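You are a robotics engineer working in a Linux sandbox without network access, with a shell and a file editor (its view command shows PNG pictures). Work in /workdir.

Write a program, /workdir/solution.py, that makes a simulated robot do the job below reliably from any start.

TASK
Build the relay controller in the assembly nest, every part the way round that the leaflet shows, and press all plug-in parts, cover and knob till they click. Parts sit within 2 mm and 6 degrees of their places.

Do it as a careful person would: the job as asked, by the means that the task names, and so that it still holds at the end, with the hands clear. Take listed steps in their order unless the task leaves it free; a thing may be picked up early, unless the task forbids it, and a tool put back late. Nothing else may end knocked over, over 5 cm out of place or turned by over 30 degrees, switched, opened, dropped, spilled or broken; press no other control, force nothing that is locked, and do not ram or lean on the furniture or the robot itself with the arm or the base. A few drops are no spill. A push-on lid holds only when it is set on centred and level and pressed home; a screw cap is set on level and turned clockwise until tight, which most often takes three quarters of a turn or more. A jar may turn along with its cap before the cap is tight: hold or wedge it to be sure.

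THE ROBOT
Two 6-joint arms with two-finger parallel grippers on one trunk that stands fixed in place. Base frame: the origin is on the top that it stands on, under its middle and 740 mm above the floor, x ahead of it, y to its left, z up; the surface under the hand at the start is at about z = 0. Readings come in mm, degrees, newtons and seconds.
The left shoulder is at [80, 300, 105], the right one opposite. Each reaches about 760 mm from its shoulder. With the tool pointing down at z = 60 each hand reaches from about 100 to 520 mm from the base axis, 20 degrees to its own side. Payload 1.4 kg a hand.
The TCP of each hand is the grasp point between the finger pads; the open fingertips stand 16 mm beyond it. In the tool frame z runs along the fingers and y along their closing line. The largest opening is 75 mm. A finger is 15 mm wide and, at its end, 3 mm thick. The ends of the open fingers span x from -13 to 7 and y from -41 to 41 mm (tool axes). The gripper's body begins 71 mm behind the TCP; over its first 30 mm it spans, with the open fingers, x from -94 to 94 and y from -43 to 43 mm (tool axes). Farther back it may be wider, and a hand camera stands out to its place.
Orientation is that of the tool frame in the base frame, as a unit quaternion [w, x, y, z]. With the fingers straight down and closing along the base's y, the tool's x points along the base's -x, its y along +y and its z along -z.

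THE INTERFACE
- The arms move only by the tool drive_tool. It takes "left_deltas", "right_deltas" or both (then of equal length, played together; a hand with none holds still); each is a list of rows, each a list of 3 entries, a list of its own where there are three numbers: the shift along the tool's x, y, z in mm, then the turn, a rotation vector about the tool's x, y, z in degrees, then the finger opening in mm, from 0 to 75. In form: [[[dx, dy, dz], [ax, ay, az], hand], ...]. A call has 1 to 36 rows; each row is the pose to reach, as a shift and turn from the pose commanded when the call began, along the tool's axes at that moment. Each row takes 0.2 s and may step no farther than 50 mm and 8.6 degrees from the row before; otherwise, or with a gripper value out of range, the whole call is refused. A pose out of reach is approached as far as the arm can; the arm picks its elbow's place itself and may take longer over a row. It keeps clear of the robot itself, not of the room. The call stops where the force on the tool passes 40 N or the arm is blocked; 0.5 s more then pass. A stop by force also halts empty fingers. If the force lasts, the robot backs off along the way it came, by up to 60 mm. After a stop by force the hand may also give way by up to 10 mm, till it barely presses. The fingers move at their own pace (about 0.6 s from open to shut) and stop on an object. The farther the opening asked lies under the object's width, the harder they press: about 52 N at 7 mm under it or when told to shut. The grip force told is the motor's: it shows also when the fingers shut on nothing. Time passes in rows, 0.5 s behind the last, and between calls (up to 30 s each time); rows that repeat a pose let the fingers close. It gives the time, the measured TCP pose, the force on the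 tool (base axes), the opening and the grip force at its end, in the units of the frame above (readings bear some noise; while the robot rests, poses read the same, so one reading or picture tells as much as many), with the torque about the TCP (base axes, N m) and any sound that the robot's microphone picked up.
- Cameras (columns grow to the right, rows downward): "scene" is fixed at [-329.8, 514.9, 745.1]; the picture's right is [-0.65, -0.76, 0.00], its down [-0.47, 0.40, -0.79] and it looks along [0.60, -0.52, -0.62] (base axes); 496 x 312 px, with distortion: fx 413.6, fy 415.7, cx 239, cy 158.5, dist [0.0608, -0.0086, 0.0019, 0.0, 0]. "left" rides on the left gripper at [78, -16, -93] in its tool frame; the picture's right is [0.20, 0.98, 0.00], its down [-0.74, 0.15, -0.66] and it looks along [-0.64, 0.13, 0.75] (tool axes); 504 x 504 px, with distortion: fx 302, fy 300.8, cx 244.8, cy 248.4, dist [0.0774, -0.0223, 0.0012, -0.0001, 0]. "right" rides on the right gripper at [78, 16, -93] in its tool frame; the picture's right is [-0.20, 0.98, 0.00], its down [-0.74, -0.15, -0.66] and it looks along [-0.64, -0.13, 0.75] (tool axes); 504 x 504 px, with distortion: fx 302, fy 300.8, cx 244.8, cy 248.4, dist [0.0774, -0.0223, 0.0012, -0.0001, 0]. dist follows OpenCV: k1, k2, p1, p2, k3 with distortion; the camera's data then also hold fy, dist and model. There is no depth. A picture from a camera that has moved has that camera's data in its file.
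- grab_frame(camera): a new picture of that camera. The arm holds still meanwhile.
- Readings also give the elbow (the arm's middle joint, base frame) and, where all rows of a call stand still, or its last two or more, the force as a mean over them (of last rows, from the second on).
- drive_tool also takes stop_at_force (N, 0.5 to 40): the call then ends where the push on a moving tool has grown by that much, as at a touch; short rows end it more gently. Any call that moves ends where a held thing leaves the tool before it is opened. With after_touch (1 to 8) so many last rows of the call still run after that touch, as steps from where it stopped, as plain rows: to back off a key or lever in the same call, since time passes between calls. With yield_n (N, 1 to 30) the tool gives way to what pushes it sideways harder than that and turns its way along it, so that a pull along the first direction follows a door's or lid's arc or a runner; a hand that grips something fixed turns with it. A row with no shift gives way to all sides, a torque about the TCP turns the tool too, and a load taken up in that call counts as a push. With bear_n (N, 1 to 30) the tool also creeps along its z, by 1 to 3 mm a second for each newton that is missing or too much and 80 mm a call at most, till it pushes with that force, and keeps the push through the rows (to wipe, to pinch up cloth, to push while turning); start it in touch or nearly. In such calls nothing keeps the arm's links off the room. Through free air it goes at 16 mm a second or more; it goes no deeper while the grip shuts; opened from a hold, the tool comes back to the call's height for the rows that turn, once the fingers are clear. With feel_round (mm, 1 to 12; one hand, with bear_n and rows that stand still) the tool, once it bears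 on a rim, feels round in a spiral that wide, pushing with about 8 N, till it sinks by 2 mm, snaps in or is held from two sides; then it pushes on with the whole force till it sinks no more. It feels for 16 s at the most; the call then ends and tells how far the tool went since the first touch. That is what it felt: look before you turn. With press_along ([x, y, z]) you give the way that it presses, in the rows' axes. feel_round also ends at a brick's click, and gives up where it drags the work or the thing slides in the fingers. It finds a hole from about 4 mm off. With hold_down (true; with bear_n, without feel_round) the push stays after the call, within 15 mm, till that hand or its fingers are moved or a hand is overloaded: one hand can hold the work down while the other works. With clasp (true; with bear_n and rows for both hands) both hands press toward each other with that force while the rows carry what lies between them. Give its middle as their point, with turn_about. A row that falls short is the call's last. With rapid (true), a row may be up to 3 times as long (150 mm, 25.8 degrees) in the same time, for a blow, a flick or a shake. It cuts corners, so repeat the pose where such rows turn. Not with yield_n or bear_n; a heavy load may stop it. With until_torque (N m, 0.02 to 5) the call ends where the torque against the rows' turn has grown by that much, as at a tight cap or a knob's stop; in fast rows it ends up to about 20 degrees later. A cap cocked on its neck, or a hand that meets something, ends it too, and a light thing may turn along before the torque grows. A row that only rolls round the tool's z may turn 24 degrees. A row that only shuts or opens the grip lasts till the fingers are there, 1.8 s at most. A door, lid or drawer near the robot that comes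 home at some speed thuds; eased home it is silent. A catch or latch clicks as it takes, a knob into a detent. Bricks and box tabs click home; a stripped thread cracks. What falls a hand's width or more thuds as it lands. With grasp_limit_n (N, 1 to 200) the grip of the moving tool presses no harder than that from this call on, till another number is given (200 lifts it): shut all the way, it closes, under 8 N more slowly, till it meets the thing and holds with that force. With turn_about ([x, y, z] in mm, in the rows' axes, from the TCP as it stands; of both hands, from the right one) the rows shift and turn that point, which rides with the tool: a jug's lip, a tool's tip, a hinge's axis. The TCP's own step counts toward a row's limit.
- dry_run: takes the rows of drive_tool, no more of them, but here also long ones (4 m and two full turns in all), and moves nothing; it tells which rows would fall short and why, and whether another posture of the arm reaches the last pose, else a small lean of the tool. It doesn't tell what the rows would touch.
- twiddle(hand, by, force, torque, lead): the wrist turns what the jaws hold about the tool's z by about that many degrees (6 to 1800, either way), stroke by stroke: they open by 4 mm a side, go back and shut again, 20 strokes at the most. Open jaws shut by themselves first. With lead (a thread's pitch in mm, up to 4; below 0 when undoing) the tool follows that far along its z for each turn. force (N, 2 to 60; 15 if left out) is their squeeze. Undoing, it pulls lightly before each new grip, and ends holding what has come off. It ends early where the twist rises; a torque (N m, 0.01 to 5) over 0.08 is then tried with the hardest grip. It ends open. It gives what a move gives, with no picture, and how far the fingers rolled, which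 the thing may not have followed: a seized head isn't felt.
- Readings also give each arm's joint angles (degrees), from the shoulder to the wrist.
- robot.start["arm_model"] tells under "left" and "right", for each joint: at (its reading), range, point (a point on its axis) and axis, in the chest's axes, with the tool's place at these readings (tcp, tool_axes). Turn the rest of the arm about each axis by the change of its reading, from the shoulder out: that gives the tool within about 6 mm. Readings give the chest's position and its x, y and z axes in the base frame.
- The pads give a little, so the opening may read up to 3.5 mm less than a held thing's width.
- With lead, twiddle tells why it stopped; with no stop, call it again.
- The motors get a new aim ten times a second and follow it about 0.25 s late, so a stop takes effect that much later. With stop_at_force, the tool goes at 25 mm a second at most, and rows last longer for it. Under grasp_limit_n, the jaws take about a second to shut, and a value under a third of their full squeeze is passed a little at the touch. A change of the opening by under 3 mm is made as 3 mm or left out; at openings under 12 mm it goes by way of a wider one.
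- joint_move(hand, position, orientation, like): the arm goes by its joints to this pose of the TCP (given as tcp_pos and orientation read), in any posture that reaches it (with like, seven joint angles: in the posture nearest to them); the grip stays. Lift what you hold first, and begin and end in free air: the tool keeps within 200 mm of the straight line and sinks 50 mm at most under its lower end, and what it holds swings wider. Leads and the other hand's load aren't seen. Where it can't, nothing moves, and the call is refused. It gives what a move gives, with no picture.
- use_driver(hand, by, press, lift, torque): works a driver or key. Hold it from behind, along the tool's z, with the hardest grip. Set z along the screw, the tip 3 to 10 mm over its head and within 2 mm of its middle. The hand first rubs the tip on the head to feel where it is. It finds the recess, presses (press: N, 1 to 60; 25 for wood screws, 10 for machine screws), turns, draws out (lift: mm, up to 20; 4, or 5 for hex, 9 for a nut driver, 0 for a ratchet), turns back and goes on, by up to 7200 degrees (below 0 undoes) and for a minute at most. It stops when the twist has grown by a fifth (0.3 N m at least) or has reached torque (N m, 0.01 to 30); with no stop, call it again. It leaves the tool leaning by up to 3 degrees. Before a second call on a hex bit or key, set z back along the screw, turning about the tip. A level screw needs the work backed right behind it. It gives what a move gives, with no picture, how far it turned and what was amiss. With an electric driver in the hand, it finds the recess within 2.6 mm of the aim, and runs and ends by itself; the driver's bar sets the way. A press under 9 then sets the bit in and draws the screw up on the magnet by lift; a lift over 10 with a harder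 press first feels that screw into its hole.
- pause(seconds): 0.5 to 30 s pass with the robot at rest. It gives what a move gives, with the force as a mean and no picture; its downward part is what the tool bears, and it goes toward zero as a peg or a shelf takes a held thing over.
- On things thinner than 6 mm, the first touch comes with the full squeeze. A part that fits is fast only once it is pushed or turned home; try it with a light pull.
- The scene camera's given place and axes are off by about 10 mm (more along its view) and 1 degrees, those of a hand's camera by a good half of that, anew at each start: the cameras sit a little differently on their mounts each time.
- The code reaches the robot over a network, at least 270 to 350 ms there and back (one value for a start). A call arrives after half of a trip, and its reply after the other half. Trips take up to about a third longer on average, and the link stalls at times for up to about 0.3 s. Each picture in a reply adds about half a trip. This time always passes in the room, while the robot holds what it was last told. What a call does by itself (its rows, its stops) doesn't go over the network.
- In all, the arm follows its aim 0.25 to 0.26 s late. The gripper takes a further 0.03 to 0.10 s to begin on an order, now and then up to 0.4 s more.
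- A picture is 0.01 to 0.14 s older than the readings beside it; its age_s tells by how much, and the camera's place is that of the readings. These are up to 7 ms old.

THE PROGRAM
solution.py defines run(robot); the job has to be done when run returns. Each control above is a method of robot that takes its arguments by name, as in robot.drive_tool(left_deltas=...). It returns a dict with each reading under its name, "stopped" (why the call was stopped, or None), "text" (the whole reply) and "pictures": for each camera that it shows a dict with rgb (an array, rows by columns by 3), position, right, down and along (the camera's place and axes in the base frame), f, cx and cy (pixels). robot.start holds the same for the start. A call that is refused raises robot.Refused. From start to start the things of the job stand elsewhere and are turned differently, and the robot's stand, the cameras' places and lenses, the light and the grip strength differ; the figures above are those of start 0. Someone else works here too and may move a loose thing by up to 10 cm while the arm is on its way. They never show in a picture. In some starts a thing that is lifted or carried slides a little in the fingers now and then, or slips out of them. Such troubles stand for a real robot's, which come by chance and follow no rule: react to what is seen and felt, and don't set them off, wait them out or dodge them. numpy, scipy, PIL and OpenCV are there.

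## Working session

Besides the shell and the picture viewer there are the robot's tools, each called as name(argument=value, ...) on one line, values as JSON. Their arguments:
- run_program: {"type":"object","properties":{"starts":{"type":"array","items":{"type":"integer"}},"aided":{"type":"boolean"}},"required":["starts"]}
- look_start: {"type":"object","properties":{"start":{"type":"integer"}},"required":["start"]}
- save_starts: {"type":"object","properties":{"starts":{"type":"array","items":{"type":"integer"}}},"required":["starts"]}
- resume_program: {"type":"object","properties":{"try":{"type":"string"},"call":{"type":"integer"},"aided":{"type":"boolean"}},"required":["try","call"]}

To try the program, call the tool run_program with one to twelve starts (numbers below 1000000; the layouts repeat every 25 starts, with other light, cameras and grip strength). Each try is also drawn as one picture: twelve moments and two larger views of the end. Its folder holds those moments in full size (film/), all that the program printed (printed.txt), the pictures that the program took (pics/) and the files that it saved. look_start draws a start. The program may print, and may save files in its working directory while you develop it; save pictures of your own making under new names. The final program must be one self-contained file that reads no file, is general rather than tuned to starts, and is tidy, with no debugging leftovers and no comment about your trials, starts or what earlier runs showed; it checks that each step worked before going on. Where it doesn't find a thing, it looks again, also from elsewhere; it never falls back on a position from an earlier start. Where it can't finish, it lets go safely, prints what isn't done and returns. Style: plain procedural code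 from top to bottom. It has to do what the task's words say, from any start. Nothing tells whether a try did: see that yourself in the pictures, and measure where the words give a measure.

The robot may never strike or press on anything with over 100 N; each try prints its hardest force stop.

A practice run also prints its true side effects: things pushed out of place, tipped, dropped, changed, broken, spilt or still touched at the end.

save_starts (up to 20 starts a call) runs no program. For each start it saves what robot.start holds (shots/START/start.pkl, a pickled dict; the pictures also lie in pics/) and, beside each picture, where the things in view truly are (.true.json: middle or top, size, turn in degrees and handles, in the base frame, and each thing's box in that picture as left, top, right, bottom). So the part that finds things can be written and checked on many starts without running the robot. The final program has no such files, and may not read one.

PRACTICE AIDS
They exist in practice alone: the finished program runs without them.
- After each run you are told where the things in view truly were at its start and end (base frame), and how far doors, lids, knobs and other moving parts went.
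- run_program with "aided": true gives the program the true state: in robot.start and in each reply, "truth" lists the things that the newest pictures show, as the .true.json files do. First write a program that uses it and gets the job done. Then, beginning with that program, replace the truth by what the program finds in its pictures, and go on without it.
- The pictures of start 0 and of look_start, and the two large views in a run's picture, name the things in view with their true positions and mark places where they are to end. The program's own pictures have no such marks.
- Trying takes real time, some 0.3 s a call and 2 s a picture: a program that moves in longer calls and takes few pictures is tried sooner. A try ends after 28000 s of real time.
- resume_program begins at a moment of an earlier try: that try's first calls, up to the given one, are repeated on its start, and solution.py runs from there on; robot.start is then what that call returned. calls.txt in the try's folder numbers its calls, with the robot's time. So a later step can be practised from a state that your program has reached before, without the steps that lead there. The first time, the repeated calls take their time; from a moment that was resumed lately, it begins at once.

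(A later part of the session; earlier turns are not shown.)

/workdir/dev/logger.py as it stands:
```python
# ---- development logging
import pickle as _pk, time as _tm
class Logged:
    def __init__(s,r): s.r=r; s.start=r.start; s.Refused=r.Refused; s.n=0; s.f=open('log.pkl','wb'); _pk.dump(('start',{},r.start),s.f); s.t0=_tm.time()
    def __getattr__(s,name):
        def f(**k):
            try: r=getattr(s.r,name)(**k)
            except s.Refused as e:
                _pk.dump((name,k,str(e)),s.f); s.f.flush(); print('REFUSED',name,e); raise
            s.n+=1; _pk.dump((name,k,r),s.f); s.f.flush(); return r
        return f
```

```bash
cd /workdir && ls -la . src dev exp && cat build.sh && wc -l src/*.py
```

```text
.:
total 64
drwxr-xr-x 10 agent agent  4096 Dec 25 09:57 .
drwxr-xr-x 22 root  root   4096 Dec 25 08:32 ..
-rwxr-xr-x  1 agent agent   394 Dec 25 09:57 build.sh
drwxr-xr-x  3 agent agent  4096 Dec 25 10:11 dev
drwxr-xr-x  2 agent agent  4096 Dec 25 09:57 exp
drwxr-xr-x  2 agent agent  4096 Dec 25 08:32 pics
drwxr-xr-x 23 agent agent  4096 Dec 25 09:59 runs
drwxr-xr-x 30 agent agent  4096 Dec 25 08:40 shots
-rw-r--r--  1 agent agent 10462 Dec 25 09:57 solution.py
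drwxr-xr-x  2 agent agent  4096 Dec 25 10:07 src
drwxr-xr-x  3 agent agent  4096 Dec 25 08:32 start0
drwxr-xr-x  2 agent agent  4096 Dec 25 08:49 v

dev:
total 12740
drwxr-xr-x  3 agent agent     4096 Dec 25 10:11 .
drwxr-xr-x 10 agent agent     4096 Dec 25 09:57 ..
-rw-r--r--  1 agent agent      278 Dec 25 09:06 Wb.pkl
drwxr-xr-x  2 agent agent     4096 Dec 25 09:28 __pycache__
-rw-r--r--  1 agent agent     3688 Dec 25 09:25 big.pkl
-rw-r--r--  1 agent agent     3578 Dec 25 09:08 board.pkl
-rw-r--r--  1 agent agent     3188 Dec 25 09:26 board2.pkl
-rw-r--r--  1 agent agent     1580 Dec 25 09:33 cal.py
-rw-r--r--  1 agent agent 12246008 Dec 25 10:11 colours.npy
-rw-r--r--  1 agent agent     1050 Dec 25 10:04 dbg.py
-rw-r--r--  1 agent agent     2212 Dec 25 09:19 finger.pkl
-rw-r--r--  1 agent agent     2127 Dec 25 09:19 finger2.pkl
-rw-r--r--  1 agent agent     3233 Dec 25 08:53 h.py
-rw-r--r--  1 agent agent     2668 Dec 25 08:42 kin.py
-rw-r--r--  1 agent agent      666 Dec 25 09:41 lay.py
-rw-r--r--  1 agent agent    44469 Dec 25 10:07 lib.py
-rw-r--r--  1 agent agent      530 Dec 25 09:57 logger.py
-rw-r--r--  1 agent agent     2815 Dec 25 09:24 m_big.py
-rw-r--r--  1 agent agent     1852 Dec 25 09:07 m_board.py
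-rw-r--r--  1 agent agent     2604 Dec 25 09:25 m_board2.py
-rw-r--r--  1 agent agent     2270 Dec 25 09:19 m_finger.py
-rw-r--r--  1 agent agent     1010 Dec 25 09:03 m_nest.py
-rw-r--r--  1 agent agent     3957 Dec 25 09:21 m_small.py
-rw-r--r--  1 agent agent     1079 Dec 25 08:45 mont.py
-rw-r--r--  1 agent agent     4476 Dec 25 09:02 nest.pkl
-rw-r--r--  1 agent agent     4486 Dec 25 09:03 nest2.pkl
-rw-r--r--  1 agent agent   169141 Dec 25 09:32 obs9.pkl
-rw-r--r--  1 agent agent   169978 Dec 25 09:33 obsall.pkl
-rw-r--r--  1 agent agent    23610 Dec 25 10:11 sc11.pkl
-rw-r--r--  1 agent agent     6480 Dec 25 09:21 small.pkl
-rw-r--r--  1 agent agent     6535 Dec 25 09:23 small2.pkl
-rw-r--r--  1 agent agent   234919 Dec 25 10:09 st11.pkl
-rw-r--r--  1 agent agent     1683 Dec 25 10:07 t_cal.py
-rw-r--r--  1 agent agent    12541 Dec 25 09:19 vis0.py
-rw-r--r--  1 agent agent     1795 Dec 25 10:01 zoom.py

exp:
total 12
drwxr-xr-x  2 agent agent 4096 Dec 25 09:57 .
drwxr-xr-x 10 agent agent 4096 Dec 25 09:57 ..
-rw-r--r--  1 agent agent  567 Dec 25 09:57 survey.py

src:
total 60
drwxr-xr-x  2 agent agent  4096 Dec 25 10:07 .
drwxr-xr-x 10 agent agent  4096 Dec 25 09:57 ..
-rw-r--r--  1 agent agent  2297 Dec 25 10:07 10_geometry.py
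-rw-r--r--  1 agent agent  7548 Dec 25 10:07 20_arms.py
-rw-r--r--  1 agent agent  9443 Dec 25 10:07 30_shapes.py
-rw-r--r--  1 agent agent 20176 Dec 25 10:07 40_vision.py
-rw-r--r--  1 agent agent  4997 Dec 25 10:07 50_calibration.py
#!/bin/bash
# build.sh [experiment file]  -> lib.py (library only) and solution.py
cd /workdir
python - "$@" <<'P'
import glob,sys
lib='\n\n'.join(open(f).read() for f in sorted(glob.glob('src/*.py')))
open('dev/lib.py','w').write(lib)
if len(sys.argv)>1: open('solution.py','w').write(lib if sys.argv[1]=='final' else lib+'\n\n'+open('dev/logger.py').read()+'\n\n'+open(sys.argv[1]).read())
P
   91 src/10_geometry.py
  167 src/20_arms.py
  176 src/30_shapes.py
  340 src/40_vision.py
   82 src/50_calibration.py
  856 total
```

```bash
cd /workdir && cat src/0*.py src/10_geometry.py src/20_arms.py
```

```text
"""Builds the relay controller in the assembly nest.

Lengths are in mm and angles in radians unless degrees are named. A pose is a 4 x 4 matrix.
The world frame is the robot's base frame, levelled so that the mat lies at z = 0.
"""
import itertools

import cv2
import numpy as np
from scipy.spatial import ConvexHull
from scipy.spatial.transform import Rotation


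# ---------------------------------------------------------------- poses

def pose(rotation=None, place=(0, 0, 0)):
    T = np.eye(4)
    if rotation is not None:
        T[:3, :3] = rotation
    T[:3, 3] = place
    return T


def shift(x=0, y=0, z=0):
    return pose(None, (x, y, z))


def twist(step):
    """The pose of a shift (first three numbers) and a rotation vector (last three)."""
    return pose(Rotation.from_rotvec(step[3:]).as_matrix(), step[:3])


def untwist(T):
    return np.concatenate([T[:3, 3], Rotation.from_matrix(T[:3, :3]).as_rotvec()])


def hinge(axis, angle, place=(0, 0, 0)):
    """A turn about coordinate axis 0, 1 or 2."""
    T = pose(None, place)
    i, j = (axis + 1) % 3, (axis + 2) % 3
    T[i, i] = T[j, j] = np.cos(angle)
    T[j, i] = np.sin(angle)
    T[i, j] = -T[j, i]
    return T


def pitched(degrees):
    return hinge(1, np.radians(degrees))


def yawed(degrees):
    return hinge(2, np.radians(degrees))


def inverse(T):
    return pose(T[:3, :3].T, -T[:3, :3].T @ T[:3, 3])


def adjoint(T):
    """The matrix that turns a small twist in the frame T into the same twist in T's parent frame."""
    matrix = np.kron(np.eye(2), T[:3, :3])
    matrix[:3, 3:] = np.cross(T[:3, 3], T[:3, :3].T).T
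    return matrix


def variances(spread):
    """Three spreads in mm and three in degrees, squared."""
    return np.concatenate([spread[:3], np.radians(spread[3:])]) ** 2.0


def moved(T, points):
    return points @ T[:3, :3].T + T[:3, 3]


def raised(T, height):
    return shift(z=height) @ T


def apart(A, B):
    """Distance in mm and angle in degrees between two poses."""
    step = untwist(inverse(A) @ B)
    return np.linalg.norm(step[:3]), np.degrees(np.linalg.norm(step[3:]))


def unit(vectors):
    return vectors / np.maximum(np.linalg.norm(vectors, axis=-1, keepdims=True), 1e-9)


def nearest_rotation(matrix):
    u, _, vt = np.linalg.svd(matrix)
    return u @ vt
# ---------------------------------------------------------------- the arms

SIDE = {"left": 1, "right": -1}
OTHER = {"left": "right", "right": "left"}
LOWEST = np.radians([-148, -88, 2, -88, 2, -118])
HIGHEST = np.radians([173, 118, 175, 88, 178, 118])
JOINT_AXES = [2, 1, 1, 1, 0, 2]
SHOULDER, UPPER_ARM, FOREARM, WRIST, HAND = 20, 264, (-60, 0, 245), 74, (44, 0, 166.3)
LINK_MASSES = [(1, (0, 0, 132), 1.4), (2, (-30, 0, 122), 1.0), (3, (0, 0, 37), 0.45),
               (5, (0, 0, 16), 0.4), (5, (9, 0, 86), 0.8)]
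MOUNT = {hand: pose(nearest_rotation(np.array([[0.2027 * s, -0.7387, -0.6428], [0.9792, 0.1529 * s, 0.1330 * s],
                                               [0, -0.6564, 0.7544]])), (77.5, -16 * s, -92.8))
         for hand, s in SIDE.items()}
SAG = np.radians([0, 0.035, 0.1, 0.33, 0.66, 0.07])

# What is learnt about each arm: its stand's pose, joint offsets, sag per N m and the camera's seat.
STAND, OFFSETS, GIVE, SEAT = slice(0, 6), slice(6, 12), slice(12, 18), slice(18, 24)

# Everything that the program knows at the moment; filled in by begin().
NOW = {}


def joint_signs(hand):
    return np.array([-SIDE[hand], 1, 1, 1, -SIDE[hand], -SIDE[hand]])


def chain(hand, q):
    """The frames of the six joints and of the tool, for an arm that is exactly as read."""
    angles = joint_signs(hand) * (q - [0, 0, 0, 0, np.pi / 2, 0])
    places = [(60, 300 * SIDE[hand], 105), (SHOULDER, 0, 0), (0, 0, UPPER_ARM), FOREARM, (0, 0, WRIST), (0, 0, 0)]
    frames = [np.eye(4)]
    for axis, angle, place in zip(JOINT_AXES, angles, places):
        frames.append(frames[-1] @ hinge(axis, angle, place))
    return np.array(frames[1:] + [frames[-1] @ shift(*HAND)])


def unchain(hand, T, slack=0.0):
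    """The joint angles of chain() for a tool pose, or None if it is too far off."""
    wrist = T[:3, 3] - T[:3, :3] @ HAND - (60, 300 * SIDE[hand], 105)
    heading = np.arctan2(wrist[1], wrist[0])
    R = hinge(2, -heading)[:3, :3] @ T[:3, :3]
    pitch = np.arctan2(R[0, 2], R[2, 2])
    out = np.hypot(wrist[0], wrist[1]) - SHOULDER - WRIST * np.sin(pitch)
    up = wrist[2] - WRIST * np.cos(pitch)
    forearm = np.hypot(FOREARM[0], FOREARM[2])
    cosine = (out ** 2 + up ** 2 - UPPER_ARM ** 2 - forearm ** 2) / (2 * UPPER_ARM * forearm)
    if abs(cosine) > 1 + slack:
        return None
    bend = np.arccos(np.clip(cosine, -1, 1))
    lean = np.arctan2(out, up) - np.arctan2(forearm * np.sin(bend), UPPER_ARM + forearm * np.cos(bend))
    elbow = bend - np.arctan2(FOREARM[0], FOREARM[2])
    nod = (pitch - lean - elbow + np.pi) % (2 * np.pi) - np.pi
    angles = [heading, lean, elbow, nod, np.arcsin(np.clip(-R[1, 2], -1, 1)), np.arctan2(R[1, 0], R[1, 1])]
    return joint_signs(hand) * angles + [0, 0, 0, 0, np.pi / 2, 0]


def joint_axes(hand, frames):
    return frames[np.arange(6), :3, JOINT_AXES] * joint_signs(hand)[:, None]


def gravity_torques(hand, q):
    """N m on each joint from the arm's own weight."""
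    frames = chain(hand, q)
    axes = joint_axes(hand, frames)
    torques = np.zeros(6)
    for link, centre, mass in LINK_MASSES:
        lever = (frames[link, :3, :3] @ centre + frames[link, :3, 3] - frames[:6, :3, 3])[:link + 1]
        torques[:link + 1] += 0.00981 * mass * (axes[:link + 1, 1] * lever[:, 0] - axes[:link + 1, 0] * lever[:, 1])
    return torques


def reading_error(hand, q):
    learnt = NOW["learnt"][hand]
    return learnt[OFFSETS] + learnt[GIVE] * gravity_torques(hand, q)


def true_chain(hand, q):
    """Where the joints and the tool are in the world when the joints read q."""
    return twist(NOW["learnt"][hand][STAND]) @ chain(hand, q + reading_error(hand, q))


def tool_pose(hand, q=None):
    return true_chain(hand, NOW["joints"][hand] if q is None else q)[-1]


def camera_seat(hand):
    return MOUNT[hand] @ twist(NOW["learnt"][hand][SEAT])


def spare(q):
    """Degrees left to the nearest joint limit, or to the stretched elbow."""
    return np.degrees(min((q - LOWEST).min(), (HIGHEST - q).min(), q[2] - np.radians(18)))


def joints_for(hand, T, margin=2.0):
    """The joint readings at which the tool truly has pose T, or None if that is out of reach."""
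    true = unchain(hand, inverse(twist(NOW["learnt"][hand][STAND])) @ T)
    if true is None or spare(true) < margin - 8:
        return None
    q = true - reading_error(hand, true - reading_error(hand, true))
    return q if spare(q) >= margin else None


def read_pose(reply, hand):
    w, x, y, z = reply[hand + "_orientation"]
    return pose(Rotation.from_quat([x, y, z, w]).as_matrix(), reply[hand + "_tcp_pos"])


def note(reply):
    NOW["reply"] = reply
    for hand in SIDE:
        NOW["joints"][hand] = unchain(hand, read_pose(reply, hand), slack=1)
        NOW["gap"][hand] = reply[hand + "_finger_gap"]
    return reply


def in_between(hand, path):
    """The joint path cut up into steps that drive_tool takes as rows, slower near both ends."""
    fine = [a + (b - a) * f for a, b in zip(path, path[1:]) for f in np.arange(1, 41) / 40]
    fine = np.array([path[0]] + fine)
    tools = [chain(hand, q)[-1] for q in fine]
    lengths = [max(mm / 44, degrees / 7.8, 1e-6) for mm, degrees in map(apart, tools, tools[1:])]
    way = np.concatenate([[0], np.cumsum(lengths)])
    steps = np.minimum(1.0, np.minimum(np.arange(1, 999) * 0.4, 1))
    count = next(n for n in range(1, 999) if np.minimum(steps[:n], steps[:n][::-1]).sum() >= way[-1])
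    marks = np.cumsum(np.minimum(steps[:count], steps[:count][::-1]))
    return list(np.stack([np.interp(marks / marks[-1] * way[-1], way, joint) for joint in fine.T], 1))


def send(rows, opening=None, **options):
    """Commands rows of joint angles for one or both hands; tells why the motion was cut short, if it was."""
    count = max(map(len, rows.values()))
    for first in range(0, count, 36):
        arguments, ends = {}, {}
        for hand, path in rows.items():
            if opening is not None:
                NOW["opening"][hand] = opening
            back = inverse(chain(hand, NOW["command"][hand])[-1])
            part = [path[min(i, len(path) - 1)] for i in range(first, min(first + 36, count))]
            steps = [untwist(back @ chain(hand, q)[-1]) for q in part]
            arguments[hand + "_deltas"] = [[s[:3].tolist(), np.degrees(s[3:]).tolist(), float(NOW["opening"][hand])]
                                           for s in steps]
            ends[hand] = part[-1]
        reply = note(NOW["robot"].drive_tool(**arguments, **options))
        if reply["stopped"]:
            NOW["command"].update({hand: NOW["joints"][hand] for hand in rows})
            return reply["stopped"]
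        NOW["command"].update(ends)
    return None


def restate(hand):
    """Commands the pose that the hand is read at, so that the robot and the program agree on the command."""
    reply = NOW["reply"]
    NOW["command"][hand] = NOW["joints"][hand]
    note(NOW["robot"].joint_move(hand=hand, position=reply[hand + "_tcp_pos"], orientation=reply[hand + "_orientation"],
                                 like=reply[hand + "_joint angles"]))


def begin(robot):
    NOW.clear()
    NOW.update(robot=robot, joints={}, gap={}, opening={}, things={}, held={}, sightings=[],
               chance=np.random.default_rng(0), balance={hand: np.ones(3) for hand in SIDE},
               learnt={hand: np.concatenate([np.zeros(12), SAG, np.zeros(6)]) for hand in SIDE})
    note(robot.start)
    NOW["command"] = dict(NOW["joints"])
    NOW["opening"] = {hand: min(75, round(NOW["gap"][hand])) for hand in SIDE}cat: 'src/0*.py': No such file or directory
```

```bash
cd /workdir && cat src/30_shapes.py
```

```text
# ---------------------------------------------------------------- shapes
# A shape is a set of coloured convex solids with its origin in the middle of its underside.
# Parts share the nest's axes: x along it, away from the yellow mark, and y away from its label.

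COLOURS = {"mat": (135, 180, 172), "pale": (205, 205, 205), "dark": (45, 48, 55), "yellow": (225, 195, 40),
           "orange": (225, 125, 35), "red": (190, 40, 35), "teal": (40, 165, 175), "green": (60, 170, 100),
           "pcb": (25, 115, 80), "blue": (25, 70, 130), "pink": (225, 160, 185),
           "hole": (5, 5, 5), "steel": (175, 185, 185)}
PAINTS = list(COLOURS)
PALETTE = np.array(list(COLOURS.values()), float)


def box(x, y, z):
    """Corners of a box; each extent is a pair, or one number for as much to both sides of zero."""
    return list(itertools.product(*[(-e, e) if np.isscalar(e) else e for e in (x, y, z)]))


def span(middle, half):
    return middle - half, middle + half


def drum(x, y, radius, z, sides=20):
    angles = np.arange(sides) * 2 * np.pi / sides
    return [(x + radius * np.cos(a), y + radius * np.sin(a), height) for a in angles for height in z]


def patch(x, y, z):
    return box(x, y, (z - 0.1, z + 0.05))


def pin(half, y, top, tip=(1, 0.4, 1.5)):
    return box(half, y, (tip[2], top + 0.1)) + box(half - tip[0], (y[0] + tip[1], y[1] - tip[1]), (0, 0))


def ring(x, half_x, half_y, profile):
    """Four bars round a rectangle; the profile gives (distance in from the outside, height)."""
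    return [bar for s in (-1, 1) for bar in (
        [(x + s * (half_x - d), y, z) for y in (-half_y, half_y) for d, z in profile],
        [(x + u, s * (half_y - d), z) for u in (-half_x, half_x) for d, z in profile])]


def nest_solids():
    stop = [(0, 8), (7.4, 8), (7.4, 15.3), (2.45, 15.3), (0, 12.8)]
    solids = [(box(124.7, 44.8, (7.9, 8)), "pale"), (patch((-123, -113), 8, 8), "yellow")]
    solids += [([(sx * x, sy * (28.6 + d), z) for x in (62, 110) for d, z in stop], "dark")
               for sx in (-1, 1) for sy in (-1, 1)]
    return solids + [([(sx * (102.6 + d), y, z) for y in ys for d, z in stop], "dark")
                     for sx, ys in ((1, (-28.6, 28.6)), (-1, (10, 28.6)), (-1, (-28.6, -10)))]


def base_solids():
    bars = [box(102, 28, (0, 2))] + ring(0, 102, 28, [(0, 0), (5, 0), (5, 8), (0, 8)])
    bars += ring(0, 99.1, 25.1, [(0, 8), (0, 11.75), (2.1, 13.3), (2.1, 8)])
    bars += [box(span(x, 4), 23.1, (1, 5.2)) for x in (-74, -25, 25, 74)]
    bars += [drum(x, -16, 2, (1, 9.6), 8) + [(x, -16, 12)] for x in (-74, 74)]
    return [(bar, "dark") for bar in bars] + [(box((-110.7, -102), 7.7, (0.3, 5.4)), "yellow")]


def board_solids():
    solids = [(box(96, 22, (1.5, 1.6)), "blue"), (box(span(-88, 6), 16, (1.6, 18)), "green"),
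              (box(span(88, 6), 12.5, (1.6, 18)), "orange"), (box(span(14.4, 10.8), 13.7, (1.6, 26.3)), "dark")]
    solids += [(box(span(x, 3.5), 15, (1.6, 22)), "dark") for x in (34, 62)]
    rim = [(0, 8), (2.2, 8), (2.2, 9.1), (0.3, 11.3), (0, 11.3)]
    for x, half_x, half_y, slot, ys in [(x, 9.1, 17.2, 4, (-10, 3, 10)) for x in RELAY_XS] + [(FUSE_X, 7.3, 18.8, 3, (-10, 10))]:
        solids += [(bar, "dark") for bar in [box(span(x, half_x), half_y, (1.6, 8))] + ring(x, half_x, half_y, rim)]
        solids += [(patch(span(x, slot), span(y, 1.2), 8), "hole") for y in ys]
    return solids


def cover_solids():
    solids = [(box(102, 28, (0, 13.75)), "pale"), (box(73, 28, (0, 38.3)), "pale"), (patch((-66, 22), 22, 38.3), "blue"),
              (patch((30.3, 66.2), (0.6, 20.6), 38.3), "dark"), (drum(48, -12, 5.3, (38.2, 38.35), 16), "dark")]
    solids += [(patch(x, 17.3, 13.75), "dark") for x in ((80.6, 95.2), (-95.2, -80.6))]
    return solids + [(box(span(-62.8 + 6 * k, 1), 28.05, (16.8, 29.7)), "dark") for k in range(9)]


def relay_solids(paint):
    return ([(box(6.25, 14.5, (6, 30)), paint), (patch(6.2, (-13.7, -8.5), 30), "pale")]
            + [(pin(3.5, span(y, 0.75), 6), "steel") for y in (-10, 3, 10)])


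def fuse_solids():
    return [(box(4.7, 16, (5.7, 27)), "red")] + [(pin(3, span(y, 0.5), 5.7), "steel") for y in (-10, 10)]


def plug_solids(paint, half, prongs, poles):
    solids = [(box(6.4, half, (8.2, 27)), paint)] + [(pin(3, y, 8.2, (0.6, 0.6, 1.2)), paint) for y in prongs]
    for y in (np.arange(poles) - (poles - 1) / 2) * 7.6:
        solids += [(box((6.3, 6.45), span(y, 2.5), (15.4, 20)), "hole"), (drum(0, y, 2.6, (26.9, 27.1), 10), "steel")]
    return solids


def display_solids():
    return [(box(20, 22, (8, 9.6)), "pcb"), (box(15.8, (3, 18.8), (9.6, 20.3)), "pale"), (patch(15.6, (3.2, 18.6), 20.3), "dark"),
            (box(6, (-18, -6), (9.6, 15.2)), "steel"), (drum(0, -12, 2.8, (15.2, 35), 12), "steel"),
            (box(span(-14, 0.5), 12, (0, 8)), "dark"), (box(span(14, 0.5), 12, (0, 8)), "dark")]


def finger_solids(gap):
    sections = [[(x, gap / 2 + y, z) for x in (back, 6.7 - 0.5 * (z == 16)) for y in (inner, outer)]
                for z, back, inner, outer in FINGER]
    return [([(x, s * y, z) for x, y, z in a + b], "dark") for a, b in zip(sections, sections[1:]) for s in (-1, 1)]


def hull(points):
    """The planes and the edges of the convex solid round some points."""
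    shell = ConvexHull(points)
    planes, face = np.unique(np.round(shell.equations, 5) + 0.0, axis=0, return_inverse=True)
    edges = {tuple(sorted(np.delete(corners, k))) for i, corners in enumerate(shell.simplices) for k in range(3)
             if face[i] != face[shell.neighbors[i, k]]}
    return planes, shell.points[np.array(sorted(edges))]


def hulls(solids):
    """The planes of several solids in one table, with the row at which each solid begins."""
    planes = [hull(np.array(points, float))[0] for points in solids]
    return np.vstack(planes), np.cumsum([0] + [len(p) for p in planes[:-1]])


def make_shape(solids, step, body=None, bulk=None):
    """Tables for drawing a shape, for finding it in pictures and for keeping clear of it.

    body is the box that its outline follows; bulk are simpler solids to keep clear of.
    """
    corners = np.vstack([points for points, _ in solids])
    body = corners if body is None else np.array(body, float)
    low, high = body.min(0), body.max(0)
    planes, firsts = hulls([points for points, _ in solids])
    shape = dict(planes=planes, solid=np.searchsorted(firsts, np.arange(len(planes)), "right") - 1,
                 paint=np.array([PAINTS.index(paint) for _, paint in solids]), middle=(low + high) / 2, half=(high - low) / 2,
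                 corners=np.array(box(*zip(corners.min(0), corners.max(0)))), radius=np.linalg.norm(high - low) / 2)
    shape["bulk"] = hulls([shape["corners"]] if bulk is None else bulk)
    dots = []
    for a, b in np.vstack([hull(np.array(points, float))[1] for points, _ in solids]):
        length = np.linalg.norm(b - a)
        count = max(1, int(length / step))
        along = (np.arange(count)[:, None] + 0.5) / count
        dots.append(np.hstack([a + (b - a) * along, np.tile((b - a) / length, (count, 1)), np.minimum(along, 1 - along) * length]))
    shape["dots"] = np.vstack(dots)
    return shape


# Finger sections in the tool frame: z, x of the sloping back, and y of the inner and outer face.
FINGER = [(16, -4.4, 0.1, 2.4), (14, -6, 0, 3.1), (0, -18.6, 0.1, 5.5), (-11.5, -28.9, 0.8, 7.6),
          (-30, -45.6, 1.9, 15.4), (-50, -68, 3.1, 23.8), (-62, -94, 4.5, 25)]
RELAY_XS, FUSE_X = (-59, -41, -23), -6.5
LEAFLET = [(x, y, z) for x in (-210, 210) for y, z in ((-96.5, 0), (38, 265), (40, 264), (-94.5, 0))]

SHAPES = {
    "nest": make_shape(nest_solids(), 1.2, box(124.7, 44.8, (0, 8)), [box(124.7, 44.8, (0, 8))] + [s for s, _ in nest_solids()[2:]]),
    "base": make_shape(base_solids(), 1.2, box(102, 28, (0, 10))),
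    "board": make_shape(board_solids(), 0.8, box(96, 22, (0, 10)), [box(96, 22, (0, 1.6))] + [s for s, _ in board_solids()[1:6]]
                        + [box((-68, 1), 18.8, (0, 11.3))]),
    "cover": make_shape(cover_solids(), 1.0, None, [s for s, _ in cover_solids()[:2]]),
    "yellow relay": make_shape(relay_solids("yellow"), 0.5, box(6.25, 14.5, (6, 30))),
    "teal relay": make_shape(relay_solids("teal"), 0.5, box(6.25, 14.5, (6, 30))),
    "fuse": make_shape(fuse_solids(), 0.5, box(4.7, 16, (5.7, 27))),
    "orange plug": make_shape(plug_solids("orange", 12, [(-10, -3.7), (-0.6, 9.8)], 3), 0.5),
    "green plug": make_shape(plug_solids("green", 15.5, [(-13.3, -6.9), (-3.9, 13.4)], 4), 0.5),
    "display": make_shape(display_solids(), 0.5, box(20, 22, (8, 12)), [box(20, 22, (0, 9.6)), box(15.8, (3, 18.8), (9, 20.3)),
                                                                        box(3, span(-12, 3), (9, 35))]),
    "knob": make_shape([(drum(0, 0, 10, (0, 16)), "dark"), (drum(0, 0, 8, (15.9, 16.1)), "pale")], 0.5),
    "tray": make_shape([(box(88, 56, (0, 14)), "pale"), (patch(85, 53, 14), "pink")], 2.0),
    "bin": make_shape([(box(75, 55, (0, 60)), "dark")], 2.0),
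    "leaflet": make_shape([(LEAFLET, "pale")], 3.0, None, [LEAFLET + box(190, (0, 96.5), (0, 0))]),
}
FINGER_SHAPES = {}


def finger_shape(gap):
    gap = -1.4 if gap < 0.5 else round(gap * 5) / 5
    if gap not in FINGER_SHAPES:
        shape = make_shape(finger_solids(gap), 0.7)
        shape["dots"] = shape["dots"][(shape["dots"][:, 2] > -46) & (shape["dots"][:, 0] > -42)]
        FINGER_SHAPES[gap] = shape
    return FINGER_SHAPES[gap]
```

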